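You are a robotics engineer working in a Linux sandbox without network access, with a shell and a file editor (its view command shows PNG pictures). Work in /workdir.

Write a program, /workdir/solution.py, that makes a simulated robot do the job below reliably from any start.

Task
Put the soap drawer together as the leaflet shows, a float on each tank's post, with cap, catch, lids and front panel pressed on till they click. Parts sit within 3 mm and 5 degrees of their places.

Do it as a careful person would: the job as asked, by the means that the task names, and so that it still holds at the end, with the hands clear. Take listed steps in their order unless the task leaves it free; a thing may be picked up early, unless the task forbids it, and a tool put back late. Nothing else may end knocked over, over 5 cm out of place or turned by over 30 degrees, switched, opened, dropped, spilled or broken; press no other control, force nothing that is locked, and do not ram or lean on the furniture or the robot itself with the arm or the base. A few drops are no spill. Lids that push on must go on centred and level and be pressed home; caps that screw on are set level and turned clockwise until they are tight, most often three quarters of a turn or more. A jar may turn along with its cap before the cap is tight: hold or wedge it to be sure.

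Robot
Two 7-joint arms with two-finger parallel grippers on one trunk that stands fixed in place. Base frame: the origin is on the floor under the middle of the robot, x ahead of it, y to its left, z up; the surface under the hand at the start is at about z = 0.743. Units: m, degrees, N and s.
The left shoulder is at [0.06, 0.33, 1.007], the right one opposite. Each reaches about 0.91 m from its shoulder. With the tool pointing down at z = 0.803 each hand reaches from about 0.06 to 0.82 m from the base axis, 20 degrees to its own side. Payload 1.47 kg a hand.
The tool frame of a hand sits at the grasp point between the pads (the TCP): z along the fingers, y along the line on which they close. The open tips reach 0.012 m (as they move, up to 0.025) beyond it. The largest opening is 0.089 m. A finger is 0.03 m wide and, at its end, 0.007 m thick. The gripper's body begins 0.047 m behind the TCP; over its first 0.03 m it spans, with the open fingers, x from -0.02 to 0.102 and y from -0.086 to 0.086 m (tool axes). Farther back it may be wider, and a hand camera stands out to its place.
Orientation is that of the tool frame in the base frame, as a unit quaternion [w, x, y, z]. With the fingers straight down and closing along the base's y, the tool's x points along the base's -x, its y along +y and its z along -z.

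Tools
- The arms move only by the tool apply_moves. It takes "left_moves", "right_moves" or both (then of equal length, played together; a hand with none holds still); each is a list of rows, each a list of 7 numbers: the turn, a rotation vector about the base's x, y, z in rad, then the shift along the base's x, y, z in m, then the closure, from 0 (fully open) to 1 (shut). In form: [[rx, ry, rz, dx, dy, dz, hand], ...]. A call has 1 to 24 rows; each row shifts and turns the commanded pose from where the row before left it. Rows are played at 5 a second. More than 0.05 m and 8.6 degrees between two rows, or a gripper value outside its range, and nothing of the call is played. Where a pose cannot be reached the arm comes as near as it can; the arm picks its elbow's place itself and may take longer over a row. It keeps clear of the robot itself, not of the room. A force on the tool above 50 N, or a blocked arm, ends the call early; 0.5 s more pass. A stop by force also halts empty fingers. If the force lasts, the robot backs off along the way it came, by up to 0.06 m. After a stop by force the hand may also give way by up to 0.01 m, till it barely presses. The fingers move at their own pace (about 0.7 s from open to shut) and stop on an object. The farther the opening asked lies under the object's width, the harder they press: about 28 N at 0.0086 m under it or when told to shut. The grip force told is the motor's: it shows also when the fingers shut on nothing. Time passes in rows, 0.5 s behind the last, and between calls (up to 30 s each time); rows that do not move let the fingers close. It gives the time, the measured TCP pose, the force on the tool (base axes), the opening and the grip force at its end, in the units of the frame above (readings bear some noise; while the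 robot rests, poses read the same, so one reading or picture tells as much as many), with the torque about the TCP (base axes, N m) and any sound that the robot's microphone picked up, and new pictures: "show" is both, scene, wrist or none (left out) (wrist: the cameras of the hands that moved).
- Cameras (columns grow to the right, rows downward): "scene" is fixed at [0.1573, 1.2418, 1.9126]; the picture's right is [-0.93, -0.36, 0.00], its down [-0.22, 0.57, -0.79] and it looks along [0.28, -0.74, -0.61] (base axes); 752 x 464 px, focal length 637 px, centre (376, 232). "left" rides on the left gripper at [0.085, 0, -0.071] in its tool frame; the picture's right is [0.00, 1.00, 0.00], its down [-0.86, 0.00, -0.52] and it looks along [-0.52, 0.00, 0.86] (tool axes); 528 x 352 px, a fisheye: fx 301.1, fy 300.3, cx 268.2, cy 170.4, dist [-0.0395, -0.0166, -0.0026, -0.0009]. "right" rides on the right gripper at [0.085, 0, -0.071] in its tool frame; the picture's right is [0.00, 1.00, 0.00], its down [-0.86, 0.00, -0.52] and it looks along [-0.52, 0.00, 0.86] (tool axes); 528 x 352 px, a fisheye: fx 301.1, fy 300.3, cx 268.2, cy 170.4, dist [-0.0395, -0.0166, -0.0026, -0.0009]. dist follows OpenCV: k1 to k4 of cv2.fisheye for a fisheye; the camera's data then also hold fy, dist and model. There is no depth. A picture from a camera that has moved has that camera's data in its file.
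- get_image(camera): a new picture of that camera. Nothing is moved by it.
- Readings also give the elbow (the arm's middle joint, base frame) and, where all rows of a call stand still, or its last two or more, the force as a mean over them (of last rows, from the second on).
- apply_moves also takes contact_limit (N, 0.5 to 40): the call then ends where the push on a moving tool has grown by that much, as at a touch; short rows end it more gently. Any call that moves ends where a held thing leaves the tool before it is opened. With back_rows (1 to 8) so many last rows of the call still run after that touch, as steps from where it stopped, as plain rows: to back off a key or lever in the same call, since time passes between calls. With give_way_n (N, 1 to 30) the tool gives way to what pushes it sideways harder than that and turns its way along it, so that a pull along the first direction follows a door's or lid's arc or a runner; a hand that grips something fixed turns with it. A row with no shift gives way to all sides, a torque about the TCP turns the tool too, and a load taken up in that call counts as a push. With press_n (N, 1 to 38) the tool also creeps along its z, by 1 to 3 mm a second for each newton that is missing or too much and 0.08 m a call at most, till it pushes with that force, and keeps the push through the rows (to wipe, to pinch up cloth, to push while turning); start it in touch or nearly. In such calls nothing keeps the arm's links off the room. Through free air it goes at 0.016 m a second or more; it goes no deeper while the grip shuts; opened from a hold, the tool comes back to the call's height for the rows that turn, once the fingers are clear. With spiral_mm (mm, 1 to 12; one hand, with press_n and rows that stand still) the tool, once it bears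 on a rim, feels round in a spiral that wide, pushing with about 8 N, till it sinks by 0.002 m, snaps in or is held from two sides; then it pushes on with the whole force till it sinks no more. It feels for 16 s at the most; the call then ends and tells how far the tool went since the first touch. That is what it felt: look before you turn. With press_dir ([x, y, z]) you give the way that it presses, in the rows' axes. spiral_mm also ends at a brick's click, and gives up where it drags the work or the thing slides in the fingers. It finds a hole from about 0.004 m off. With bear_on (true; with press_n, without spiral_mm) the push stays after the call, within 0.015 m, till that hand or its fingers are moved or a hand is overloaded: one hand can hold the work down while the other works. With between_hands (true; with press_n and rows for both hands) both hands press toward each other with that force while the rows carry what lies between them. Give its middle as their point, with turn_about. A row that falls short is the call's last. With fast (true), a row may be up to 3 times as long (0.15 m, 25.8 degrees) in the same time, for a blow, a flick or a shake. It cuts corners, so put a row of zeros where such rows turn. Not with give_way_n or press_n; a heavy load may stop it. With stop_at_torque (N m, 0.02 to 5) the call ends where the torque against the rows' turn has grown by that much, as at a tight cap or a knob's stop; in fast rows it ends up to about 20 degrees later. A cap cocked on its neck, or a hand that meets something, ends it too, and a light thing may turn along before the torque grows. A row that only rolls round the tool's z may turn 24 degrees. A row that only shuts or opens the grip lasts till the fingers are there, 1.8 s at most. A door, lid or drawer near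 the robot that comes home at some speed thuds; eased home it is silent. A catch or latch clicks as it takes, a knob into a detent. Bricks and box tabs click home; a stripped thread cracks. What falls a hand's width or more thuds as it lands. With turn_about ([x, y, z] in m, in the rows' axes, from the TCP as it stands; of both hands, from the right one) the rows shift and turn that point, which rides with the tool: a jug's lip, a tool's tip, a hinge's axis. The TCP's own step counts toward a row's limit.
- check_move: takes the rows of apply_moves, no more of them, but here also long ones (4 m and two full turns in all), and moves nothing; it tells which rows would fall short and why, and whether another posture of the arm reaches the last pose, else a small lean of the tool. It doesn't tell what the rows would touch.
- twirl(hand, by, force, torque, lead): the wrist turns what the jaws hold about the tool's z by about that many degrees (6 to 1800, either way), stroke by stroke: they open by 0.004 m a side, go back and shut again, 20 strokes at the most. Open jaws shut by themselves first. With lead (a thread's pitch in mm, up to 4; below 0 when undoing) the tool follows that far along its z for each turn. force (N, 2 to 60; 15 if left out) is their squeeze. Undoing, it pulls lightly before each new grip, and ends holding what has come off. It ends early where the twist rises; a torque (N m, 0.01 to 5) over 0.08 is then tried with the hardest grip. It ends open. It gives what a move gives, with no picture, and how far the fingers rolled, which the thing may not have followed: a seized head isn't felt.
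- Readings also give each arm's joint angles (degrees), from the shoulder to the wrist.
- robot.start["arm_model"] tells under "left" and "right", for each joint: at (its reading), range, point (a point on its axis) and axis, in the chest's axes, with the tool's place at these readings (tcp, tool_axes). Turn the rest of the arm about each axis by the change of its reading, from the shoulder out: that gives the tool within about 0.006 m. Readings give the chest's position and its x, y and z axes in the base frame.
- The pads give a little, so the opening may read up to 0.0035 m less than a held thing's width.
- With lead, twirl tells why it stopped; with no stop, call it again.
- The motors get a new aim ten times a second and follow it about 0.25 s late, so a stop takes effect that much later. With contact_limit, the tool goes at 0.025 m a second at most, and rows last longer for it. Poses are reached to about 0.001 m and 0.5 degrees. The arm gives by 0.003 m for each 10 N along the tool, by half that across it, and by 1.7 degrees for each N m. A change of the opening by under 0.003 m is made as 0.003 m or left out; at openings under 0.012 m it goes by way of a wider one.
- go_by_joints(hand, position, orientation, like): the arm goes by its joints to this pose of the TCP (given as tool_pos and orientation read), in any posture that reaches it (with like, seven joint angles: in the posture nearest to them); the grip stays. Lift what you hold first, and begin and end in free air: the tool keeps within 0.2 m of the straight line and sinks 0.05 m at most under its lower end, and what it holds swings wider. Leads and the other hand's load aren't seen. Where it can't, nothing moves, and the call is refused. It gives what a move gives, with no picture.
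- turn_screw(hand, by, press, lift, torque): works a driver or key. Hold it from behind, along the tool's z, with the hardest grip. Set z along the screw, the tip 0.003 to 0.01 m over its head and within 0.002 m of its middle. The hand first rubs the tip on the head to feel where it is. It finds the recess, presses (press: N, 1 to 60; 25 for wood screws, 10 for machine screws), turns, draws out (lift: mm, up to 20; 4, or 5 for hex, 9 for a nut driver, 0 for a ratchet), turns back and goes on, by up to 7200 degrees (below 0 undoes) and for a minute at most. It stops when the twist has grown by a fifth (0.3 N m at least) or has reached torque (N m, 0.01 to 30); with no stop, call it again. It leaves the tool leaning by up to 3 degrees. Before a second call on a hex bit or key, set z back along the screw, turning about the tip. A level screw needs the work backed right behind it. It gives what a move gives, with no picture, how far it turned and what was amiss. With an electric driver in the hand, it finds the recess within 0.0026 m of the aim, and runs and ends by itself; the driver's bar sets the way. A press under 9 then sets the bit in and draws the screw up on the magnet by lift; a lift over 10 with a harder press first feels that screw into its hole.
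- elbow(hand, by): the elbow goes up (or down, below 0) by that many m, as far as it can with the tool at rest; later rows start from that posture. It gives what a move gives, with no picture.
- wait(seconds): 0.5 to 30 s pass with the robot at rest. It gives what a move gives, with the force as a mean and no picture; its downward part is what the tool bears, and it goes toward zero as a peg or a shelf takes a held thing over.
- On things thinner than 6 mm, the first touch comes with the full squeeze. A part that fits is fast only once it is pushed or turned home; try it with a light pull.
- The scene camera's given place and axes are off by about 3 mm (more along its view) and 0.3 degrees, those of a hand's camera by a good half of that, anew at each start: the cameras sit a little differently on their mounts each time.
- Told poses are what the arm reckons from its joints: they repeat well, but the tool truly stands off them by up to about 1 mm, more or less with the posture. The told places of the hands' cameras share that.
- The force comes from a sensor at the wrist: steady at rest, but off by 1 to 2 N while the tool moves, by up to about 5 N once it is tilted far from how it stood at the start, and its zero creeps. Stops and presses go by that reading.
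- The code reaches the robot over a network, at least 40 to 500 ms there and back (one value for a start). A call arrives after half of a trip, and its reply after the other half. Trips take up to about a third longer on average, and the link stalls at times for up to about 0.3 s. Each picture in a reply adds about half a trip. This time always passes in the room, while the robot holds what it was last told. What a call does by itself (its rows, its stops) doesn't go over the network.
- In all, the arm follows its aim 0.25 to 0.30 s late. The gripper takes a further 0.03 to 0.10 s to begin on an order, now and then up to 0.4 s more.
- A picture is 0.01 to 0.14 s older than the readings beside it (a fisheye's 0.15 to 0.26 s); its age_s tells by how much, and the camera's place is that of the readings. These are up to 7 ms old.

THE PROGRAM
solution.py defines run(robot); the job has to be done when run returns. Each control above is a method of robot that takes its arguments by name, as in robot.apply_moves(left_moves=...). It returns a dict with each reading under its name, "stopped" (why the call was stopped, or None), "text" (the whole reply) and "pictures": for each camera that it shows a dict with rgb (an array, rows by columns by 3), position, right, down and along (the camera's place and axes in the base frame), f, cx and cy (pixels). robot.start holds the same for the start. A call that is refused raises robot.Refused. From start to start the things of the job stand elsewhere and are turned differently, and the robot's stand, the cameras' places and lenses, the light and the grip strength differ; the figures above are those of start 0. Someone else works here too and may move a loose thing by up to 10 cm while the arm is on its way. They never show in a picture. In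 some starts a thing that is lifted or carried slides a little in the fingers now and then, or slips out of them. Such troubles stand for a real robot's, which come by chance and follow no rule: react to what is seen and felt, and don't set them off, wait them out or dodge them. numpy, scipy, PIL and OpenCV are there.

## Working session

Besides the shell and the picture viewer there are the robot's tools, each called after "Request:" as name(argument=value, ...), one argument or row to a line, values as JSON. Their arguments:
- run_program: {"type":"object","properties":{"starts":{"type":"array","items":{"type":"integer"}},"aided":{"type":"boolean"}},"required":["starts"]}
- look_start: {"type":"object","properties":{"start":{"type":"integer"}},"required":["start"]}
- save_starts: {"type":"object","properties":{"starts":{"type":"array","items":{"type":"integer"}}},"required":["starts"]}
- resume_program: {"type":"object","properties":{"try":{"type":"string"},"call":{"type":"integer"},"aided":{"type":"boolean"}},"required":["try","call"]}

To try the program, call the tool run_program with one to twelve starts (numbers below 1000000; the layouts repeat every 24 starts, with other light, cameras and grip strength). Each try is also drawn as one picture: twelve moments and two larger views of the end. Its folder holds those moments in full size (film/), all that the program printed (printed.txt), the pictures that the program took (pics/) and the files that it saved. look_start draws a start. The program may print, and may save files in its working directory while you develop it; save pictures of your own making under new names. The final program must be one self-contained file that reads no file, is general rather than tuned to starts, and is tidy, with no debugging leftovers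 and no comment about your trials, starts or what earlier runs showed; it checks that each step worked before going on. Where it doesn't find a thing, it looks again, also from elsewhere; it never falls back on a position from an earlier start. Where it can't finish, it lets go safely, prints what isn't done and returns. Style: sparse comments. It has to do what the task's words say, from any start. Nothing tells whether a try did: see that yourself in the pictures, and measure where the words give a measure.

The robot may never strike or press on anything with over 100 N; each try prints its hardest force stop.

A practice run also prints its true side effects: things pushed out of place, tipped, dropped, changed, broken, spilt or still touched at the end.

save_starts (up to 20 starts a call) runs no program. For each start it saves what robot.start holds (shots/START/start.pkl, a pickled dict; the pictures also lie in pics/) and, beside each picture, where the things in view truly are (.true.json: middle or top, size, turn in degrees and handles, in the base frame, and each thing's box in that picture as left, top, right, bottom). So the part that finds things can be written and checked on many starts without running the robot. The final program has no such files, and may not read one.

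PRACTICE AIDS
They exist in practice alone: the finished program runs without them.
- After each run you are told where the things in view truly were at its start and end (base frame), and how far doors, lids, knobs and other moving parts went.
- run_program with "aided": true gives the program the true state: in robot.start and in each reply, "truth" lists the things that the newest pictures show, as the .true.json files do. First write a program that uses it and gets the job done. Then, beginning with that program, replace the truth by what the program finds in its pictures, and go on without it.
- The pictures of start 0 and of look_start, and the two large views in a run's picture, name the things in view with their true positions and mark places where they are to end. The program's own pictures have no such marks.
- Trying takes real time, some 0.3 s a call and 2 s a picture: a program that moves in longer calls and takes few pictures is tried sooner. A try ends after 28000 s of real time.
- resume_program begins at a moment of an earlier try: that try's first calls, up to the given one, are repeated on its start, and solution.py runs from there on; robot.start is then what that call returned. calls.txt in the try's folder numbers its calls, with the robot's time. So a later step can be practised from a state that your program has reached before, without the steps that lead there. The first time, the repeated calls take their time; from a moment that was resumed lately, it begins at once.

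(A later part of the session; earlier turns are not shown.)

```bash
cd /workdir && cat src/50_plan.py src/60_bench.py
```

```text
# ---------------------------------------------------------------- planning grasps

PLAY = 1.5 * MM
TILTS = [np.zeros(3)] + [np.radians(tilt) * T[:3, 0] for tilt in (12, 24, 36, 48) for T in ROUND[::2]]
POINTINGS = np.array([tool_pose((0, 0, 0), yaw, tilt) for tilt in TILTS for yaw in range(0, 360, 15)])


class Relief:
    """Heights over the table in 1 mm cells, widened sideways by each of MARGINS."""
    CORNER, SHAPE = np.array([0.15, -0.85]), (1050, 1850)
    MARGINS = (1, 3, 6, 10, 18)

    def __init__(self, things, table):
        self.table, ring = table, turn('z', np.arange(0, 360, 20))[:, :2, 0]
        shapes = {False: grid(*[(-1, 1)] * 3), True: np.c_[np.r_[ring, ring], np.repeat((-1, 1), len(ring))]}
        pieces = [carry(thing.pose, solid.mid[k] + solid.half[k] * shapes[solid.round[k]])
                  for thing in things for solid in [thing.kind.solid] for k in range(solid.count)]
        height = np.full(self.SHAPE, table, np.float32)
        for corners in sorted(pieces, key=lambda corners: corners[:, 2].max()):
            outline = cv2.convexHull(((corners[:, :2] - self.CORNER)[:, ::-1] / MM).round().astype(np.int32))
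            cv2.fillConvexPoly(height, outline, corners[:, 2].max())
        self.levels = [cv2.dilate(height, cv2.getStructuringElement(cv2.MORPH_ELLIPSE if m < 12 else cv2.MORPH_RECT,
                                                                    (2 * m + 1,) * 2)) for m in self.MARGINS]

    def sunk(self, poses, points, margin, levels):
        """For each of the levels, how far each pose must rise for its points to be clear by the margin."""
        x, y, z = np.moveaxis(poses[:, :3].astype(np.float32) @ np.c_[points, np.ones(len(points))].T.astype(np.float32), 1, 0)
        i, j = (np.clip((v - float(c)) / MM + 0.5, 0, n - 1).astype(np.int32) for v, c, n in zip((x, y), self.CORNER, self.SHAPE))
        cells, z = i * self.SHAPE[1] + j, z - np.float32(margin)
        return np.array([(self.levels[k].take(cells) - z).max(1) for k in levels])

    def lift(self, poses, points, margin):
        return self.sunk(poses, points, margin, [-1])[0]

    def room(self, tools, width, play=PLAY):
        """How many of the four narrow margins the hand keeps in each pose."""
        points = hand_points(width, play)
        margin = 1.5 * MM + 0.06 * (tip(width) - points[:, 2])
        return np.concatenate([(self.sunk(part, points, margin, range(4)) < 0).sum(0)
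                               for part in np.array_split(tools, len(tools) // 1000 + 1)])

    def free_spots(self, radius, drawer):
        bare = cv2.distanceTransform((self.levels[0] < self.table + MM).astype(np.uint8), cv2.DIST_L2, 5) * MM
        spots = grid(np.arange(0.36, 0.72, 0.01), drawer.centre[1] + np.arange(-0.5, 0.5, 0.01))
        room = np.minimum(bare[tuple(((spots - self.CORNER) / MM).astype(int).T)],
                          np.abs(spots - drawer.centre[:2]).max(1) - 0.13)
        lack = 30 * np.maximum(radius + 0.04 - room, 0)
        return np.array([[*spots[(np.linalg.norm(spots - [0.5, y], axis=1) + lack).argmin()], self.table]
                         for y in (-0.25, 0, 0.25)])


class Grips:
    """Ways to hold a kind of thing: tool poses in its frame, with width, middle of the contact and cost."""

    def __init__(self, kind):
        self.kind = kind
        found = [self._on_handle(*handle) for handle in kind.handles]
        self.tools, self.width, self.contact, self.round, self.cost = map(np.concatenate, zip(*found))
        self.cost -= self.cost.min()

    def _on_handle(self, piece, axis, unwelcome):
        lo, hi = np.array(piece[0]) * MM, np.array(piece[1]) * MM
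        middle, y, width = (lo + hi) / 2, np.eye(3)[axis], round(hi[axis] - lo[axis], 4)
        half = (hi - lo) / 2 * (UP if piece[2] else 1 - y)
        face = grid(*[np.linspace(-h, h, int(min(2 * h / MM, 40)) + 1) for h in half])
        found = []
        for angle in np.arange(0, 360, 7.5):
            z = spin(y * np.radians(angle))[:3, :3] @ np.roll(y, 1)
            x = np.cross(y, z)
            across, along = face @ x, face @ z
            aside = max(across.max() - 12 * MM, 10 * MM)
            tips = grid(np.linspace(-aside, aside, 9 if aside > 0.03 else 5),
                        along.min() + np.array([7, 8, 9, 10, 11, 12.5, 14, 17, 21, 26, 32, 40, 48, 56, 64, 72, 82]) * MM)
            tips = tips[tips[:, 1] < max(along.max() + 5 * MM, along.min() + 9 * MM)]
            under = (np.abs(across - tips[:, :1]) < 14.5 * MM) & (np.abs(tips[:, 1:] - 18 * MM - along) < 17.7 * MM)
            share = under / np.maximum(under.sum(1, keepdims=True), 1)
            contact = share @ face
            spread = np.sqrt(np.abs(share @ dot(face, face) - dot(contact, contact))) + 1e-9
            cost = (unwelcome + ((2 * MM + 0.06 * min(self.kind.radius, 0.04)) / spread) ** 2
                    + ((contact @ x - tips[:, 0]) / 0.016) ** 2 + (np.linalg.norm(middle + contact - self.kind.centre, axis=1) / 0.08) ** 2)
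            tools = pose(np.c_[x, y, z], middle + (tips - [0, tip(width)]) @ [x, z])
            good = spread > 2.2 * MM
            deeper, solid = tools[good] @ shift(0, 0, 1.4 * MM), self.kind.solid
            good[good] = np.minimum(hand_solid(width + 2 * MM).distance(carry(inv(deeper), solid.points)).min(1),
                                    solid.distance(carry(deeper, hand_points(width + 2 * MM))).min(1)) > 0.8 * MM
            found.append((tools[good], middle + contact[good], cost[good]))
        tools, contact, cost = map(np.concatenate, zip(*found))
        turns = ROUND[:12] if piece[2] and len(self.kind.same) <= 2 else ONE
        tools = (turns[:, None, None] @ tools @ HALF_TURN[:, None]).reshape(-1, 4, 4)
        contact = np.repeat(carry(turns, contact), 2, axis=0).reshape(-1, 3)
        return tools, np.full(len(tools), width), contact, np.full(len(tools), piece[2]), np.tile(cost, 2 * len(turns))

    def __getitem__(self, index):
        some = copy.copy(self)
        for name in ('tools', 'width', 'contact', 'round', 'cost'):
            setattr(some, name, getattr(self, name)[index])
        return some

    def rate(self, poses, relief, play=PLAY):
        """Costs by pose, hand and grip of holding the thing in these poses."""
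        tools = poses[:, None] @ self.tools
        tilt = 180 - lean(tools)
        cost = np.full((len(poses), len(HANDS), len(self.tools)), np.inf)
        for k, hand in enumerate(HANDS):
            cost[:, k][tilt < 62] = strain(hand, tools[tilt < 62])
        extra = (tilt / 40) ** 2 + (tools[..., 2, 1] / 0.5) ** 2
        for width in np.unique(self.width):
            open_ = np.isfinite(cost.min(1)) & (self.width == width)
            extra[open_] += np.array([np.inf, 2.5, 0.9, 0.3, 0])[relief.room(tools[open_], width, play)]
        return cost + extra[:, None]


grips_for = functools.cache(Grips)


class Choices:
    """Poses of a thing with their costs by pose, hand and grip."""

    def __init__(self, poses, cost):
        self.poses, self.cost, self.best = poses, cost, cost.min(0)

    def __add__(self, other):
        return Choices(np.r_[self.poses, other.poses], np.r_[self.cost, other.cost])

    def pose(self, hand, grip):
        return self.poses[self.cost[:, hand, grip].argmin()]


def pick_choices(thing, grips, relief):
    poses = thing.pose @ thing.kind.same
    choices = Choices(poses, grips.rate(poses, relief))
    if thing.kind is PANEL and abs(thing.pose[2, 2]) > 0.98:
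        # Out of an upright hand's reach, the closing fingers tip the standing panel into line with them.
        angles = np.array([-32, -24, -16, -8, 8, 16, 24, 32])
        poses = np.array([PANEL.grounded(thing.pose @ about(PANEL.centre, tipped), relief.table) for tipped in turn('x', angles)])
        cost = grips.rate(poses, relief, 22 * MM) + (0.3 + np.abs(angles) / 20)[:, None, None]
        choices += Choices(poses, np.where(grips.width < 0.03, cost, np.inf))
    return choices


def seat_choices(thing, seat, grips, relief):
    heights = np.array([4, 14, 24, 32] if thing.kind is FLOAT else [0]) * MM
    poses = (seat @ pose(p=heights[:, None] * UP)[:, None] @ thing.kind.same).reshape(-1, 4, 4)
    cost = grips.rate(poses, relief) + np.repeat(heights / 0.04, len(thing.kind.same))[:, None, None]
    if thing.kind.clicks:
        cost += ((180 - lean(grips.tools)) / 40) ** 2 + (np.linalg.norm(grips.contact[:, :2], axis=1) / 0.025) ** 2
    return Choices(poses, cost)


def table_choices(thing, grips, relief, drawer, onward):
    """Poses to set the thing down in for a better grip, with the cost of going on from there."""
    kind = thing.kind
    turned = (turn('z', np.arange(0, 360, 30))[:, None] @ kind.rests[:2]).reshape(-1, 4, 4)
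    poses = (pose(p=relief.free_spots(kind.radius, drawer))[:, None] @ turned).reshape(-1, 4, 4)
    cost = grips.rate(poses, relief)
    alike = np.array([((apart(T @ kind.same[:, None], poses)[0] < MM) & (apart(T @ kind.same[:, None], poses)[1] < 5)).any(0)
                      for T in poses])
    for _ in range(2):
        later = np.where(alike, (cost + grips.cost + onward).min((1, 2)), np.inf).min(1)
        choices = Choices(poses, cost + (later + 1.5 + (lean(poses) > 5))[:, None, None])
        onward = np.minimum(onward, choices.best)
    return choices


def hand_over(kind, grips, before, after, table):
    """The best way to pass the thing from one hand to the other:
    cost, giving hand, both grips, the turn between the hands' views of the thing, and its pose in the air."""
    best = (np.inf,)
    meetings = (pose(p=grid([0.45, 0.55], [0], [table + 0.2]))[:, None, None] @ turn('z', [-25, 0, 25])[:, None]
                @ turn('y', [-60, -30, 0, 20])).reshape(-1, 4, 4)
    for giver, hand in enumerate(HANDS):
        costs = before[giver] + grips.cost, after[1 - giver] + grips.cost
        if not np.isfinite(costs[0].min() + costs[1].min()):
            continue
        a, b = (RANDOM.choice(len(c), 2500, p=odds / odds.sum()) for c in costs for odds in [np.exp(c.min() - c)])
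        turns = kind.same[RANDOM.integers(len(kind.same), size=len(a))]
        between = inv(grips.tools[a]) @ turns @ grips.tools[b]
        total = costs[0][a] + costs[1][b] + 2 * np.maximum(between[:, 2, 2] + 0.3, 0)
        for k in np.argsort(np.where(between[:, 2, 2] < 0.2, total, np.inf))[:(between[:, 2, 2] < 0.2).sum()]:
            if total[k] >= best[0]:
                break
            giving = hand_solid(grips.width[a[k]], 6 * MM)
            if giving.distance(carry(between[k], hand_points(grips.width[b[k]], 8 * MM))).min() < 3 * MM:
                continue
            first, second = grips.tools[a[k]], turns[k] @ grips.tools[b[k]]
            y, z = unit(second[:3, 2] - first[:3, 2]) * SIDE[hand], -unit(first[:3, 2] + second[:3, 2] + 1e-6 * first[:3, 0])
            airs = meetings @ inv(pose(np.c_[np.cross(y, z), y, z], (first[:3, 3] + second[:3, 3]) / 2))
            cost = total[k] + strain(hand, airs @ first) + strain(OTHER[hand], airs @ second)
            if cost.min() < best[0]:
                best = cost.min(), giver, a[k], b[k], turns[k], airs[cost.argmin()]
    return best


class Plan:
    """The cheapest way on for a thing: to its seat or first to the table, by one hand or through both.
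    With held = (hand, grip), it is in that hand already."""

    def __init__(self, thing, relief, drawer, held=None, shunned=()):
        grips = grips_for(thing.kind)
        self._choose(thing, grips, relief, drawer, held, shunned, False)
        if self.cost > 5:
            some = RANDOM.permutation(len(grips.cost))[:1500]
            self._choose(thing, grips[some], relief, drawer, held, shunned, True)

    cost = np.inf

    def _choose(self, thing, grips, relief, drawer, held, shunned, roundabout):
        if held:
            grips = grips[np.arange(len(grips.cost) if roundabout else 1)]
            for name in ('tools', 'width', 'contact', 'round', 'cost'):
                getattr(grips, name)[0] = getattr(held[1], name)
            cost = np.full((1, len(HANDS), len(grips.cost)), np.inf)
            cost[0, HANDS.index(held[0]), 0] = 0
            picks = Choices(thing.pose[None], cost)
        else:
            picks = pick_choices(thing, grips, relief)
            for tool in shunned:
                distance, angle = apart(picks.poses[:, None] @ grips.tools, tool)
                picks = Choices(picks.poses, picks.cost + 2.0 * ((distance < 0.01) & (angle < 20))[:, None])
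        goals = seats = seat_choices(thing, thing.seat, grips, relief)
        if roundabout:
            goals += table_choices(thing, grips, relief, drawer, seats.best)
        total = picks.best + grips.cost + goals.best
        hand, grip = np.unravel_index(total.argmin(), total.shape)
        options = [(total.min(), hand, grip, grip, None, None)]
        if roundabout:
            options.append(hand_over(thing.kind, grips, picks.best, goals.best + 2.5, relief.table))
        best = min(options, key=lambda option: option[0])
        if best[0] < self.cost:
            self.cost, hand, grip, last_grip, self.turn, self.air = best
            last_hand = hand if self.air is None else 1 - hand
            self.hand, self.grip, self.last_grip = HANDS[hand], grips[grip], grips[last_grip]
            self.stance = inv(thing.pose) @ picks.pose(hand, grip)
            self.goal = goals.pose(last_hand, last_grip)
            self.seats = goals.best[last_hand, last_grip] == seats.best[last_hand, last_grip]


def touch_choice(thing, others, table):
    """The best way to lay the shut finger tips on the middle of a thing: cost, hand and tool pose."""
    points, own = hand_points(0.0), Relief([thing], table)
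    tools = POINTINGS[lean(POINTINGS) > 140]
    offsets = grid(*[np.arange(-12, 13, 4) * MM] * 2, [0])
    tools = (pose(p=thing.centre + offsets)[:, None] @ tools @ shift(0, 0, -tip(0))).reshape(-1, 4, 4)
    tools[:, 2, 3] += own.sunk(tools, points, 0, [0])[0]
    ends = carry(tools, tip(0) * UP[None])[:, 0]
    cost = (np.linalg.norm((ends - thing.centre)[:, :2], axis=1) / 0.008) ** 2 + ((180 - lean(tools)) / 20) ** 2
    cost += (thing.kind.solid.distance(carry(inv(thing.pose), ends)) / 0.004) ** 2
    cost += np.array([np.inf, 1.0, 0])[(Relief(others, table).sunk(tools, points, 2 * MM, [0, 1]) < 0).sum(0)]
    cost = np.array([cost + strain(hand, tools) for hand in HANDS])
    hand, k = np.unravel_index(cost.argmin(), cost.shape)
    return cost.min(), HANDS[hand], tools[k]


def way_out(thing, others, relief):
    """The level shift that best brings a hemmed-in thing to where it can be gripped, or None."""
    grips, points = grips_for(thing.kind), carry(thing.pose, thing.kind.solid.points)
    grips = grips[RANDOM.permutation(len(grips.cost))[:1500]]
    points = points[points[:, 2] > points[:, 2].min() + 1.5 * MM] + 2 * MM * UP

    def gaps(way):
        return np.min([other.kind.solid.distance(carry(inv(other.pose), points + way)) for other in others], axis=0)

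    best, least = (np.inf, None), np.minimum(gaps(0 * UP) - 0.5 * MM, 0)
    for direction in ROUND[::2, :3, 0]:
        for length in np.arange(2, 50, 2):
            if (gaps(direction * length * MM) < least).sum() > 2:
                break
            if length % 8 == 0:
                there = copy.copy(thing)
                there.pose = moved(thing.pose, direction * length * MM)
                cost = (pick_choices(there, grips, relief).best + grips.cost).min() + length / 25
                best = min(best, (cost, direction * length * MM), key=lambda option: option[0])
    return best[1]


# ---------------------------------------------------------------- moving about and looking

SURVEYS = [[(0.57, y, 1.09, 38) for y in (0.44, -0.37, 0.17, -0.1)],
           [(0.5, y, 1.06, 12) for y in (0.56, -0.46, 0.28, -0.22, 0.04)]]
HEADROOM = 0.088
ON_MAT = np.array([50 * MM, 50 * MM, 0.4 * MM, 0.002, 0.002, 1.0])


class Retry(Exception):
    """A step didn't go as planned."""


def limb(hand, T):
    """Points along an arm and at its camera."""
    place, flange = T[..., :3, 3], T[..., :3, 3] - 0.25 * T[..., :3, 2]
    return np.stack([place, (place + flange) / 2, (T @ EYE)[..., :3, 3]]
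                    + [flange + f * (SHOULDER[hand] + 0.2 * UP - flange) for f in (0, 0.15, 0.3, 0.5)], -2)


class Bench:
    """Both arms, and what is known of the things on the table."""

    def __init__(self, robot):
        self.link = Link(robot)
        self.arms = {hand: Arm(self.link, hand) for hand in HANDS}
        self.cameras = {hand: Camera() for hand in HANDS}
        self.table = 0.743
        self.drawer = Thing('drawer', DRAWER, 'white')
        self.leaflet, self.stand = Thing('leaflet', LEAFLET, 'white'), Thing('stand', STAND, None)
        named = {'drawer': self.drawer}
        for name, kind, colour, base, place, way_in in STEPS:
            named[name] = Thing(name, kind, colour, named[base], place, way_in)
        self.parts = list(named.values())[1:]
        self.load = self.holder = self.grip = None

    def known(self, but=None):
        return [thing for thing in (self.drawer, self.leaflet, self.stand, *self.parts)
                if thing.pose is not None and thing is not but]

    def relief(self, but=None):
        return Relief(self.known(but), self.table)

    def put(self, thing, T):
        """Note a new pose of a thing, and of all that is mounted on it."""
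        for part in self.parts:
            if part.mounted and part.base is thing:
                self.put(part, T @ inv(thing.pose) @ part.pose)
        thing.pose = T

    def check(self, reply):
        """Follow the load after a move, and notice if it is gone."""
        if self.load:
            arm, thing = self.arms[self.holder], self.load
            self.put(thing, arm.pose @ inv(self.grip.tools))
            if 'left the tool' in (reply['stopped'] or '') or arm.gap < self.grip.width - 5 * MM:
                self.load = self.holder = thing.pose = None
                raise Retry(f'the {thing.name} slipped out of the fingers')
        return reply

    def travel(self, hand, goal):
        """Go to a pose over everything that is in the way."""
        arm, load = self.arms[hand], self.load if hand == self.holder else None
        points = hand_points(round(max(arm.gap, arm.opening), 3))
        if load:
            points = np.r_[points, carry(inv(self.grip.tools), load.kind.solid.points)]
        relief = self.relief(load)
        for _ in range(3):
            poses = arm.blend(goal)
            need = relief.lift(poses, points, 12 * MM)
            if np.linalg.norm((goal - arm.pose)[:2, 3]) > 0.03:
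                need = np.maximum(need, self.table + HEADROOM - carry(poses, points)[..., 2].min(1))
            need = maximum_filter1d(need.clip(0), 3)
            poses[:, 2, 3] += np.minimum(np.maximum.accumulate(need), np.maximum.accumulate(need[::-1])[::-1])
            reply = self.check(arm.follow([*poses[int(need[0] == 0):]] + [goal] * int(need[-1] > 0)))
            distance, angle = apart(arm.pose, goal)
            if distance < 6 * MM and angle < 3:
                return
            reached = np.dot([4.0, 0.02], apart(poses, arm.pose)).argmin()
            self.check(arm.follow([poses[reached], moved(poses[max(reached - 4, 0)], 0.07 * UP)]))
            if 'force' in (reply['stopped'] or ''):
                break
            self.unwind(hand)
        raise Retry(f'the {hand} hand did not get through')

    def unwind(self, hand):
        """Bring the arm back into its plain posture where it stands."""
        with contextlib.suppress(self.link.robot.Refused):
            self.arms[hand].by_joints(self.arms[hand].pose)
        self.check(self.link.reading)

    def park(self, hand):
        middle = 0.1 if self.drawer.pose is None else self.drawer.centre[1]
        goal = tool_pose((0.6, np.clip(middle + 0.7 * SIDE[hand], -0.63, 0.63), 1.0), 180, (0, -0.2, 0))
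        if apart(self.arms[hand].pose, goal)[0] > 0.02:
            self.travel(hand, goal)
            if abs(self.arms[hand].read('joint angles')[2]) > 25:
                self.unwind(hand)

    def photo(self, hand):
        arm, other = self.arms[hand], self.arms[OTHER[hand]]
        reply = self.check(arm.rest(show='wrist'))
        hands = [(fingers_solid(round(arm.gap, 3)), arm.pose), (hand_solid(round(other.gap, 3)), other.pose)]
        return View(reply['pictures'][hand], self.cameras[hand], hands, self.known())

    def look_at(self, thing, earlier=(), hands=HANDS, wish=None, steep=55):
        """A close view of a thing from another side than the earlier ones, in a list."""
        centre, points = thing.centre, carry(thing.pose, thing.kind.hull.points)
        relief, options = self.relief(), []
        tools = POINTINGS.copy()
        tools[:, :3, 3] = centre - tools[:, :3, :3] @ carry(EYE, np.array([0, -0.06, 1]) * (0.17 + 0.65 * thing.kind.radius + 0.05 * bool(self.load)))
        tools = tools[relief.lift(tools, hand_points(WIDEST), 12 * MM) < 0]
        eyes = (tools @ EYE)[:, :3, 3]
        sides = unit(eyes - centre)
        plain = (np.degrees(np.arcsin(sides[:, 2])) - steep) ** 2 / 600
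        if self.load:
            plain += 5 * ramp(np.abs(sides @ self.arms[self.holder].pose[:3, 1]), 0.6, 0)
        plain += sum(3 * ramp(sides @ unit(view.eye - centre), 0.4, 1) for view in earlier)
        for hand in hands:
            cost = plain + strain(hand, tools)
            cost += apart(tools, self.arms[hand].pose)[1] / 180 if wish is None else (apart(tools, wish)[1] / 25) ** 2
            options += [(cost[k], hand, k) for k in np.argsort(cost)[:150] if np.isfinite(cost[k])]
        blocks = [(other.kind.solid, other.pose) for other in self.known(thing)]
        if self.load:
            blocks.append((hand_solid(self.grip.width), self.arms[self.holder].pose))
        best = (np.inf,)
        for cost, hand, k in sorted(options):
            if cost < best[0] and not (self.load and self.crowds(hand, tools[k])):
                far = np.linalg.norm(points - eyes[k], axis=1)
                hidden = np.any([solid.depth(carry(inv(P), eyes[k]), unit(points - eyes[k]) @ P[:3, :3]) < far - 2 * MM
                                 for solid, P in blocks], axis=0)
                best = min(best, (cost + 5 * hidden.mean(), hand, k))
        if best[0] == np.inf:
            return []
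        _, hand, k = best
        if not self.load:
            self.park(OTHER[hand])
        self.arms[hand].opening = WIDEST
        self.travel(hand, tools[k])
        return [self.photo(hand)]

    def crowds(self, hand, goal):
        """Whether the way to a pose comes near the other arm."""
        other = limb(OTHER[hand], self.arms[OTHER[hand]].pose)

        def near(poses):
            return np.linalg.norm(limb(hand, poses)[..., None, :] - other, axis=-1).min() < 0.125
        return near(goal) or near(self.arms[hand].blend(goal))

    def overview(self, stations):
        views = []
        for x, y, z, pitch in stations:
            hand = HANDS[y < 0]
            if self.drawer.pose is not None and self.arms[hand].pose[2, 3] < 0.98:
                self.park(hand)
            if abs(self.arms[OTHER[hand]].pose[1, 3] - y) < 0.33 or self.arms[OTHER[hand]].pose[2, 3] < 0.95:
                self.park(OTHER[hand])
            if self.arms[hand].opening < WIDEST:
                self.arms[hand].open(WIDEST)
            with contextlib.suppress(self.link.robot.Refused):
                self.arms[hand].by_joints(tool_pose((x, y, z), 180, (0, -np.radians(pitch), 0)))
            views.append(self.photo(hand))
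        return views

    def first_look(self):
        views = []
        for stations in SURVEYS:
            views += self.overview(stations)
            for camera in self.cameras.values():
                camera.balance(views)
            fit = find_drawer(self.drawer, views, self.table, [], ON_MAT + [0, 0, 0.02, 0, 0, 0])
            if fit.match > 0.5 and fit.merit > 150:
                break
        else:
            raise Retry('the drawer is nowhere in sight')
        self.drawer.pose, self.drawer.sigma, self.table = fit.pose, ON_MAT, fit.pose[2, 3] - MAT
        self.leaflet.pose = find_leaflet(views, self.table, self.drawer)
        self.find_missing(views)
        close = []
        for hand in HANDS[::-1]:
            out = self.drawer.centre - SHOULDER[hand]
            for yaw in np.degrees(np.arctan2(out[1], out[0])) + np.array([45, 180, 315]):
                close += self.look_at(self.drawer, hands=[hand], wish=tool_pose((0, 0, 0), yaw))
        fit = Fit(self.drawer, self.drawer.pose, close[-1:], self.known(), ANYHOW, FAR)
        if fit.match < 0.5 or apart(fit.pose, self.drawer.pose)[0] > 9 * MM:
            raise Retry('the drawer has moved')
        calibrate(self.drawer, views + close, self.known())
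        self.table = self.drawer.pose[2, 3] - MAT
        for thing in self.parts + [self.stand]:
            thing.pose = None
        self.find_missing(views)
        self.drawer.sure = True

    def find_missing(self, views):
        for thing in sorted(self.parts, key=lambda part: -part.kind.radius):
            fit = None if thing.pose is not None else find_part(thing, views, self.known(), self.table)
            if fit:
                self.adopt(thing, fit, views)

    def adopt(self, thing, fit, views):
        fit, lead = best_twin(thing, fit.pose, views, self.known(), fit.sigma)
        thing.pose, thing.sigma, thing.sure = fit.pose, fit.sigma, lead > 12 and fit.sigma is not ANYHOW
        if thing.kind is FLAP and lean(fit.pose) < 15 and fit.sigma is not ANYHOW:
            self.stand.pose = shift(*fit.pose[:2, 3], self.table) @ turn('z', heading(fit.pose))

    def track_drawer(self, views):
        """Bring the drawer's pose up to date; tells whether the views show it."""
        drawer = self.drawer
        fit = Fit(drawer, drawer.pose, views, self.known(), ON_MAT, FAR)
        if fit.match < 0.6 and fit.seen > 60:
            riders = [part for part in self.parts if part.mounted or part is self.load]
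            fit = max(fit, find_drawer(drawer, views, self.table, riders, ON_MAT), key=lambda fit: fit.merit)
        note('drawer', fit.match, fit.seen, (fit.pose - drawer.pose)[:3, 3] / MM, apart(fit.pose, drawer.pose)[1], fit.spread[:2] / MM)
        shown = fit.match > 0.6 and fit.spread[:2].max() < 0.6 * MM
        if shown:
            self.put(drawer, fit.pose)
        return shown

    def register(self, view):
        """Take the arm's own error out of a view, so that it agrees with where the drawer is."""
        sigma = np.array([2 * MM] * 3 + [0.003] * 3)
        fit = Fit(self.drawer, self.drawer.pose, [view], self.known(), sigma, FAR[1:], pose(p=view.eye))
        if fit.match > 0.6:
            view.told = self.drawer.pose @ inv(fit.pose) @ view.told
        return view

    def review(self, views):
        """Follow the loose parts that the views show, and forget those that have left their places."""
        for thing in self.parts:
            if thing.pose is not None and not thing.mounted:
                fit = Fit(thing, thing.pose, views, self.known(), thing.sigma, FAR[1:])
                if fit.seen < 20 + 500 * thing.kind.radius:
                    continue
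                if fit.match < 0.45:
                    thing.pose = None
                elif fit.match > 0.7 and apart(fit.pose, thing.pose)[0] > 3 * MM + 3 * fit.spread[:3].max():
                    thing.pose = fit.pose

    def search(self, wanted):
        """Look over the table, then into the drawer and the tanks, till the wanted thing shows."""
        hollow = [thing for thing in self.known() if thing.kind in (DRAWER, TANK)]
        for place in SURVEYS[:1] + hollow + SURVEYS[1:]:
            if place in SURVEYS:
                views = self.overview(place)
                self.track_drawer(views)
                self.review(views)
            elif place.pose is not None:
                views = []
                for _ in range(3):
                    views += self.look_at(place, views, steep=70)
            self.find_missing(views)
            if wanted.pose is not None:
                return
        raise Retry(f'the {wanted.name} is nowhere in sight')

    def inspect(self, thing):
        """Make sure how a thing lies, by close views from several sides."""
        views = self.look_at(thing)
        for _ in range(3):
            views += self.look_at(thing, views)
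            if not views:
                raise Retry(f'the {thing.name} is out of reach')
            if self.track_drawer(views[:1]):
                views[-1] = self.register(views[-1])
            thing.pose = None
            self.review(views)
            fit = find_part(thing, views, self.known(), self.table)
            if not fit:
                raise Retry(f'the {thing.name} is not where it was seen')
            self.adopt(thing, fit, views)
            if thing.sure or len(views) > 2 and len(thing.kind.twins) == 1:
                break
        thing.sure = True
        self.find_missing(views)
```

```bash
cd /workdir && cat src/70_job.py hook.py
```

```text
# ---------------------------------------------------------------- the job

FINGER_PLAY = np.array([1.6, 1.6, 3, 5, 9]) * MM
PECKS = np.array([(0, 0), (1.1, 0), (-1.1, 0), (0, 0.8), (0, -0.8), (1, 0.8), (-1, -0.8), (1, -0.8), (-1, 0.8)]) * MM
IN_BAY = np.array([0.5 * MM, 0.5 * MM, 0.2 * MM, 0.002, 0.002, 0.005])
NEARBY = np.array([1.5 * MM] * 3 + [0.03] * 3)


class Job(Bench):
    shunned = ()

    def backed(self, tool):
        """The pose behind a grasp from which the open hand sees it and is clear of all things."""
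        poses = tool @ pose(p=-np.arange(0.07, 0.16, 0.01)[:, None] * UP)
        return poses[np.argmax(np.r_[self.relief().lift(poses[:-1], hand_points(WIDEST), 8 * MM) < 0, True])]

    def go_behind(self, hand, thing, tool):
        """Go behind a pose at a thing and look; returns that pose, corrected by where the thing is seen."""
        self.park(OTHER[hand])
        self.arms[hand].opening = WIDEST
        self.travel(hand, self.backed(tool))
        views, before = [self.photo(hand)], thing.pose
        fit = Fit(thing, before, views, self.known(), NEARBY if thing.sigma is ANYHOW else thing.sigma, FAR[1:])
        distance, angle = apart(fit.pose @ shift(*thing.kind.centre), before @ shift(*thing.kind.centre))
        note('behind', thing.name, fit.match, fit.seen, distance / MM, angle)
        if fit.match < 0.4 + 50 * min(distance, 6 * MM):
            thing.pose = None
            self.find_missing(views)
            thing.sure = False
            raise Retry(f'the {thing.name} is not where it was')
        thing.pose = fit.pose
        if distance > 4 * MM or angle > 8:
            raise Retry(f'the {thing.name} has shifted')
        return fit.pose @ inv(before) @ tool

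    def close_on(self, hand, thing, tool, grip, opening):
        """From behind the grasp, go round the thing and shut; returns the grip as it came out."""
        arm, behind = self.arms[hand], self.arms[hand].pose
        arm.open(opening)
        arm.follow([tool @ shift(0, 0, -0.05)])
        arm.trim(tool @ shift(0, 0, -0.05), 1)
        reply = arm.follow([tool], 0.005, contact_limit=7)
        if not reply['stopped']:
            arm.trim(tool, 1)
        elif (inv(tool) @ arm.pose)[2, 3] < -3 * MM:
            note('met', (inv(tool) @ arm.pose)[:3, 3] / MM)
            arm.follow([tool @ shift(0, 0, -0.05), behind])
            raise Retry(f'the fingers met something at the {thing.name}')
        arm.open(0)
        note('gap', arm.gap / MM, grip.width / MM, arm.read('force'))
        if not -4 * MM < arm.gap - grip.width < 3 * MM or arm.gap < 0.8 * MM:
            arm.open(max(opening, arm.gap + 4 * MM))
            arm.follow([tool @ shift(0, 0, -0.05), behind])
            raise Retry(f'the fingers missed the {thing.name}')
        off, grip = inv(tool) @ arm.pose, copy.copy(grip)
        grip.tools = grip.tools @ nudge(np.r_[off[:3, 3], rotvec(off)] * [1, 0, 1, 0, 1, grip.round])
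        return grip

    def pick(self, thing, plan):
        arm, grip = self.arms[plan.hand], plan.grip
        tool = self.go_behind(arm.hand, thing, thing.pose @ plan.stance @ grip.tools)
        play = 22 * MM if lean(plan.stance) % 179 > 2 else FINGER_PLAY[self.relief(thing).room(tool[None], grip.width)[0]]
        self.shunned += (tool,)
        self.grip = self.close_on(arm.hand, thing, tool, grip, grip.width + 2 * play)
        self.shunned = self.shunned[:-1]
        self.load, self.holder = thing, arm.hand
        if thing.kind is CATCH and grip.width > 23 * MM and abs(arm.gap - grip.width) > 1.2 * MM:
            # Only its width tells the catch's long side from its short one.
            self.grip.tools, self.grip.width = turn('z', 90) @ self.grip.tools, 50 * MM - grip.width
            self.grip.contact = carry(turn('z', 90), grip.contact)
        self.check(arm.step(15 * MM * UP, step=0.008))
        if self.grip.width != grip.width:
            raise Retry(f'the {thing.name} lay the other way round')

    def let_go(self):
        """Open the fingers a little and draw them back."""
        arm, thing = self.arms[self.holder], self.load
        self.load = self.holder = None
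        arm.open(arm.gap + 2 * FINGER_PLAY[self.relief(thing).room(arm.pose[None], self.grip.width)[0]])
        arm.follow([arm.pose @ shift(0, 0, -back) for back in (0.005, 0.015, 0.035)] + [self.backed(arm.pose)])
        arm.open(WIDEST)

    def measure_load(self, views):
        """Fit how the load sits between the pads; tells whether it was found, and whether that is beyond doubt."""
        thing, grip, tool = self.load, self.grip, self.arms[self.holder].pose
        frame, others = pose(tool[:3, :3], carry(thing.pose, grip.contact)), self.known(thing)
        snug = np.array([0.6 * MM, 0.4 * MM, 0.6 * MM, 0.008, 0.02, 0.04 if grip.round else 0.008])
        slid = np.array([8 * MM, 0.4 * MM, 8 * MM, 0.01, 0.3, 0.3 if grip.round else 0.01])
        score = Shadow(thing, views, thing.centre, others)
        poses = frame @ nudge(RANDOM.normal(size=(1500, 6)) * slid * RANDOM.uniform(0, 1, (1500, 1))) @ inv(frame) @ thing.pose
        fit = Fit(thing, thing.pose, views, others, snug, NEAR, frame)
        loose = max((Fit(thing, T, views, others, slid, FAR, frame) for T in (thing.pose, poses[score(poses).argmax()])),
                    key=lambda fit: fit.merit)
        has_slid = loose.merit > fit.merit + 4 + 0.04 * fit.seen
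        note('load', len(views), fit.match, round(fit.merit), loose.match, round(loose.merit), fit.seen, loose.spread[[0, 2]] / MM, 'SLID' * int(has_slid), *[np.r_[(inv(frame) @ f.pose @ inv(thing.pose) @ frame)[:3, 3] / MM, np.degrees(rotvec(inv(frame) @ f.pose @ inv(thing.pose) @ frame))] for f in (fit, loose)])
        if has_slid or len(views) > 1 and loose.spread[[0, 2]].max() < 0.5 * MM and loose.match > fit.match - 0.01:
            fit = loose
        if fit.match > 0.5:
            thing.pose = fit.pose
            grip.tools, grip.contact = inv(fit.pose) @ tool, carry(inv(fit.pose), frame[:3, 3])
        return fit.match > 0.5, fit.match > 0.6 and not has_slid and loose.spread[[0, 2]].max() < 1.5 * MM

    def pass_over(self, thing, plan):
        giver, taker = self.arms[plan.hand], self.arms[OTHER[plan.hand]]
        self.travel(giver.hand, plan.air @ self.grip.tools)
        views = [self.photo(giver.hand)]
        self.measure_load(views)
        taker.opening = WIDEST
        for back in (0.15, 0.08):
            self.travel(taker.hand, thing.pose @ plan.turn @ plan.last_grip.tools @ shift(0, 0, -back))
        try:
            if not self.measure_load(views + [self.photo(taker.hand)])[0]:
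                raise Retry(f'the {thing.name} does not sit in the hand as it should')
            tool = thing.pose @ plan.turn @ plan.last_grip.tools
            grip = self.close_on(taker.hand, thing, tool, plan.last_grip, plan.last_grip.width + 14 * MM)
            giver.open(self.grip.width + 12 * MM)
            self.holder, self.grip = taker.hand, grip
        finally:
            free = giver if self.holder == taker.hand else taker
            free.follow([free.pose @ shift(0, 0, -back) for back in (0.01, 0.03, 0.15)])
            self.park(free.hand)

    def set_down(self, T):
        """Lower the load onto the table in this pose."""
        arm, thing = self.arms[self.holder], self.load
        self.travel(arm.hand, moved(T @ self.grip.tools, 0.05 * UP))
        found = self.measure_load([self.photo(arm.hand)])[0]
        self.check(arm.follow([moved(T @ self.grip.tools, 0.045 * UP)]))
        self.check(arm.step(-0.05 * UP, step=0.004, contact_limit=4))
        self.let_go()
        thing.sigma = ON_TABLE
        thing.sure = found and apart(thing.pose, T)[0] < 4 * MM and lean(T) < 3

    def put_aside(self):
        thing = self.load
        self.park(OTHER[self.holder])
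        spots = self.relief(thing).free_spots(thing.kind.radius, self.drawer)
        poses = np.array([thing.kind.grounded(shift(*spot) @ spun @ moved(thing.pose, -thing.centre), self.table)
                          for spot in spots for spun in ROUND[::3]])
        self.set_down(poses[strain(self.holder, poses @ self.grip.tools).argmin()])
        thing.sure = False

    def line_up(self, thing, place, doubt):
        """Hover over the seat and measure both the load and what it goes on; in doubt the other hand looks too."""
        hand, goal = self.holder, thing.base.pose @ place
        self.travel(hand, moved(goal @ self.grip.tools, (self.table + HEADROOM - thing.seat[2, 3]) * UP))
        views = [self.photo(hand)]
        drawer_found = self.track_drawer(views)
        found, clear = self.measure_load(views)
        if doubt or not (clear and drawer_found):
            for view in self.look_at(thing, views, [OTHER[hand]], steep=40):
                views.append(self.register(view) if drawer_found else view)
                drawer_found = drawer_found or self.track_drawer([view])
                found = self.measure_load(views)[0] or clear
                self.park(OTHER[hand])
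        if thing.base is not self.drawer:
            fit = Fit(thing.base, thing.base.pose, views, self.known(), IN_BAY)
            note('tank', fit.match, fit.seen, (fit.pose - thing.base.pose)[:3, 3] / MM)
            self.put(thing.base, fit.pose)
        note('TRUTH', thing)
        return found and drawer_found

    def enter(self, thing, place, short):
        """Lower the load till it is short of its seat by that much, feeling for the way in; tells whether it went in."""
        arm, clicks = self.arms[self.holder], self.link.clicks

        def sink():
            self.check(arm.step((short - thing.height - 1.5 * MM) * UP, step=0.003, contact_limit=4))
            note('sink', thing.off_seat(thing.pose)[0] / MM, arm.read('force'))
            return thing.height < max(0.6 * thing.way_in, short + MM) or self.link.clicks > clicks

        for peck in PECKS if thing.kind is FLAP else PECKS[:1]:
            mouth = moved(thing.base.pose @ shift(*peck, 0) @ place @ self.grip.tools, (thing.way_in + 6 * MM) * UP)
            self.check(arm.follow([moved(mouth, max(arm.pose[2, 3] - mouth[2, 3], 0) * UP), mouth], 0.02))
            arm.trim(mouth)
            self.check(self.link.reading)
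            if sink():
                return True
        if thing.kind is FLAP:
            return False
        self.check(arm.rest(4, press_n=9, press_dir=[0, 0, -1], spiral_mm=3))
        note('spiral', thing.off_seat(thing.pose)[0] / MM, arm.read('force'))
        self.check(arm.rest(3, press_n=1, press_dir=[0, 0, -1]))
        return self.link.clicks > clicks or sink()

    def press(self, arm, forces):
        """Push down ever harder till it clicks, yielding sideways so that the drawer stays put."""
        way = unit(0.25 * unit((SHOULDER[arm.hand] - arm.pose[:3, 3]) * [1, 1, 0]) - UP)
        zero, clicks, rows, yielded = arm.read('force'), self.link.clicks, np.zeros((6, 6)), np.zeros(3)
        for force in forces:
            yielded += rows[0, 3:]
            self.check(arm.play(rows, press_n=force, press_dir=way.tolist()))
            note('press', force, arm.read('force'), self.load.off_seat(self.load.pose)[0] / MM if self.load else '')
            rows[0, 3:] = np.clip((arm.read('force') - zero) * [1, 1, 0], -8, 8) * 0.12 * MM
            if self.link.clicks > clicks:
                break
        rows[0, 3:] = -yielded
        self.check(arm.play(rows, press_n=1, press_dir=way.tolist()))
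        note('ease', arm.read('force'))

    def insert(self, thing, plan):
        arm, clicks = self.arms[self.holder], self.link.clicks
        short = thing.off_seat(plan.goal)[0][2]
        place = inv(thing.base.pose) @ moved(plan.goal, -short * UP)
        for doubt in (thing.kind is FLAP, True, True):
            if self.line_up(thing, place, doubt) and self.enter(thing, place, short):
                break
            self.check(arm.step(8 * MM * UP, step=0.004))
        else:
            self.put_aside()
            raise Retry(f'the {thing.name} did not go in')
        if thing.kind.clicks and self.link.clicks == clicks:
            self.press(arm, (13, 22, 30, 38))
        thing.clicked = self.link.clicks > clicks
        self.let_go()
        self.confirm(thing, arm.hand)

    def lay_tips_on(self, thing):
        cost, hand, tool = touch_choice(thing, self.known(thing), self.table)
        if cost == np.inf:
            raise Retry(f'the fingers cannot get at the {thing.name}')
        arm, tool = self.arms[hand], self.go_behind(hand, thing, tool)
        arm.open(0)
        arm.follow([moved(tool, 0.05 * UP)])
        arm.trim(moved(tool, 0.05 * UP), 1)
        arm.follow([moved(tool, -0.005 * UP)], 0.004, contact_limit=4)
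        note('tips', cost, (arm.pose - tool)[:3, 3] / MM)
        return arm

    def withdraw(self, arm):
        arm.follow([moved(arm.pose, height * UP) for height in (0.005, 0.02, 0.08)])
        arm.open(WIDEST)

    def push_home(self, thing):
        """Press a part that has stopped short of its seat with the finger tips."""
        arm, clicks = self.lay_tips_on(thing), self.link.clicks
        self.press(arm, (13, 22, 30, 38) if thing.kind.clicks else (6,))
        thing.clicked |= self.link.clicks > clicks
        thing.pushes += 1
        self.withdraw(arm)
        self.confirm(thing, arm.hand)

    def drag_free(self, thing):
        """Slide a thing that no grip fits into the open, with the finger tips on top of it."""
        way = way_out(thing, self.known(thing), self.relief(thing))
        if way is None:
            way = 0.012 * ROUND[RANDOM.integers(len(ROUND)), :3, 0]
        note('drag', way / MM)
        arm = self.lay_tips_on(thing)
        arm.step(way, step=0.003, press_n=4, press_dir=[0, 0, -1])
        self.withdraw(arm)
        thing.pose, thing.sure = moved(thing.pose, way), False

    def confirm(self, thing, hand):
        """Look whether a part sits in its place; if not, find where it is."""
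        def seated(fit):
            way, angle = thing.off_seat(fit.pose)
            note('confirm', fit.match, fit.seen, way / MM, angle)
            return np.linalg.norm(way) < 2.5 * MM and (lean(inv(thing.seat) @ fit.pose) % 176 if len(thing.kind.same) > 2 else angle) < 4

        thing.pose, thing.sigma, thing.sure = thing.seat, ANYHOW, True
        views = [self.photo(hand)]
        self.track_drawer(views)
        thing.pose = thing.seat
        for more in (True, True, False):
            fit = Fit(thing, thing.seat, views, self.known(), NEARBY * 0.5)
            if seated(fit) and fit.match > 0.65 and fit.seen > 15:
                break
            if more:
                views += map(self.register, self.look_at(thing, views, steep=70 if thing.kind is FLOAT else 55))
        else:
            likely = thing.clicked or fit.match > 0.4 and seated(fit)
            fit = find_part(thing, views, self.known(thing), self.table)
            if not (seated(fit) if fit else likely):
                thing.pose, thing.clicked = None, False
                if fit:
                    self.adopt(thing, fit, views)
                raise Retry(f'the {thing.name} is not in its place')
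        note('TRUTH', thing)
        if thing.kind.clicks and not thing.clicked and thing.pushes < 2:
            raise Retry(f'the {thing.name} has not clicked')
        thing.mounted = True

    def advance(self, thing):
        """Take the thing one leg of its way."""
        if not self.load:
            if thing.pose is None:
                self.search(thing)
            if not thing.sure:
                self.inspect(thing)
            way, angle = thing.off_seat(thing.pose)
            if np.hypot(*way[:2]) < 2.5 * MM and angle < 9 and way[2] < 0.8 * thing.way_in and thing.pushes < 2:
                return self.push_home(thing)
        plan = Plan(thing, self.relief(thing), self.drawer, self.load and (self.holder, self.grip), self.shunned)
        if plan.cost == np.inf:
            return self.put_aside() if self.load else self.drag_free(thing)
        note('PLAN', thing.name, plan.cost, plan.hand, 'seat' if plan.seats else 'table', 'air' * (plan.air is not None), 'tilts', round(180 - lean(thing.pose @ plan.stance @ plan.grip.tools)), round(180 - lean(plan.goal @ plan.last_grip.tools)), 'w', plan.grip.width / MM)
        if not self.load:
            self.pick(thing, plan)
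        if plan.air is not None:
            self.pass_over(thing, plan)
        return self.insert(thing, plan) if plan.seats else self.set_down(plan.goal)

    def share_floats(self):
        """Give each tank the float on its own side."""
        a, b = (part for part in self.parts if part.kind is FLOAT)
        if a.pose is not None and b.pose is not None and (a.centre - b.centre)[1] * (a.seat - b.seat)[1, 3] < 0:
            (a.pose, a.sigma, a.sure), (b.pose, b.sigma, b.sure) = (b.pose, b.sigma, b.sure), (a.pose, a.sigma, a.sure)

    def persist(self, step, finished, tries):
        for _ in range(tries):
            try:
                step()
            except (Retry, self.link.robot.Refused) as trouble:
                print(f'Trying again: {trouble}.')
            if finished():
                return True
        return False

    def assemble(self):
        if self.persist(self.first_look, lambda: self.drawer.sure, 3):
            self.share_floats()
            for thing in self.parts:
                self.shunned = ()
                if not self.persist(lambda: self.advance(thing), lambda: thing.mounted, 14):
                    break
        if self.load:
            self.persist(self.put_aside, lambda: not self.load, 3)
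        for hand in HANDS:
            self.persist(lambda: self.park(hand), lambda: True, 1)
        for thing in self.parts:
            if not thing.mounted:
                print(f'Not done: the {thing.name} is not fitted.')
            elif thing.kind.clicks and not thing.clicked:
                print(f'Not sure: the {thing.name} sits in its place, but no click was heard.')


def run(robot):
    Job(robot).assemble()


import pickle, traceback, time
LOG, PICS, JOB = [], [], []
TRUE={'drawer':'soap drawer','siphon cap':'siphon cap','release catch':'release catch','powder flap':'powder flap','blue tank':'blue detergent tank','pink tank':'pink softener tank','float of the blue tank':'tank float','float of the pink tank':'tank float','blue lid':'blue tank lid','pink lid':'pink tank lid','front panel':'drawer front panel'}
def _true(t):
    cand = [u for u in (PICS and PICS[-1]['truth'] or []) if u['name'] == TRUE[t.name]]
    return min(cand, key=lambda u: np.linalg.norm(t.centre - u['centre'])) if cand and t.pose is not None else None
def _f(a):
    if isinstance(a, Thing):
        u, d = _true(a), _true(JOB[0].drawer)
        if not u or not d: return '-'
        e = [(carry(t.pose, t.kind.solid.centre) - v['centre']) / MM for t, v in ((a, u), (JOB[0].drawer, d))]
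        return f"rel {_f(e[0] - e[1])} drawer {_f(e[1])} yaw {wrap(u['yaw'] - d['yaw']):.0f} tilt {u['tilt']}"
    if isinstance(a, (float, np.floating)): return f'{a:.2f}'
    if isinstance(a, np.ndarray): return '[' + ' '.join(f'{v:.1f}' for v in a.ravel()).replace('-0.0', '0').replace(' 0.0', ' 0') + ']'
    return str(a).replace('\n', '|')
def note(*a): LOG.append(f'{JOB[0].link.count:3d} ' + ' '.join(map(_f, a)))
_print = print
def print(*a): _print(*a); note('##', *a)
_call, _photo, _run, _init = Link.call, Bench.photo, run, Bench.__init__
Link.count = 0
TRACE = []
def call(self, name, **k):
    try: r = _call(self, name, **k)
    except Exception as e: note('REFUSED', name, e); raise
    self.count += 1
    TRACE.append((self.count, name, k, r['text']))
    stop = (r['stopped'] or '').split('): ')[-1]
    if stop and 'as much as was asked' not in stop or r.get('heard'): note('   >', stop[:60], r.get('heard') or '')
    return r
def photo(self, hand):
    v = _photo(self, hand)
    PICS.append(dict(v.picture, cam=hand, call=self.link.count, tool=self.arms[hand].pose, gap=self.arms[hand].gap, other=(self.arms[OTHER[hand]].gap, self.arms[OTHER[hand]].pose), truth=self.link.reading.get('truth'),
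                     poses={t.name: t.pose for t in self.known()}, table=self.table, load=self.load and (self.load.name, self.holder, {k: v for k, v in self.grip.__dict__.items() if k != 'kind'}), mounted=[t.name for t in self.parts if t.mounted]))
    note('photo', len(PICS) - 1, hand, 'j', self.arms[hand].read('joint angles').round().astype(int).tolist())
    return v
def init(self, robot): JOB.append(self); _init(self, robot)
Link.call, Bench.photo, Bench.__init__ = call, photo, init
def run(robot):
    t0 = time.process_time()
    try: _run(robot)
    except Exception: _print(traceback.format_exc()[-900:]); note('CRASH', traceback.format_exc()[-300:])
    note('cpu', time.process_time() - t0, 't', JOB[0].link.reading['t'])
    open('log.txt', 'w').write('\n'.join(LOG) + '\n')
    pickle.dump((PICS, {h: (c.mount, c.white) for h, c in JOB[0].cameras.items()}), open('rec.pkl', 'wb'))
    pickle.dump(TRACE, open('trace.pkl', 'wb'))
```

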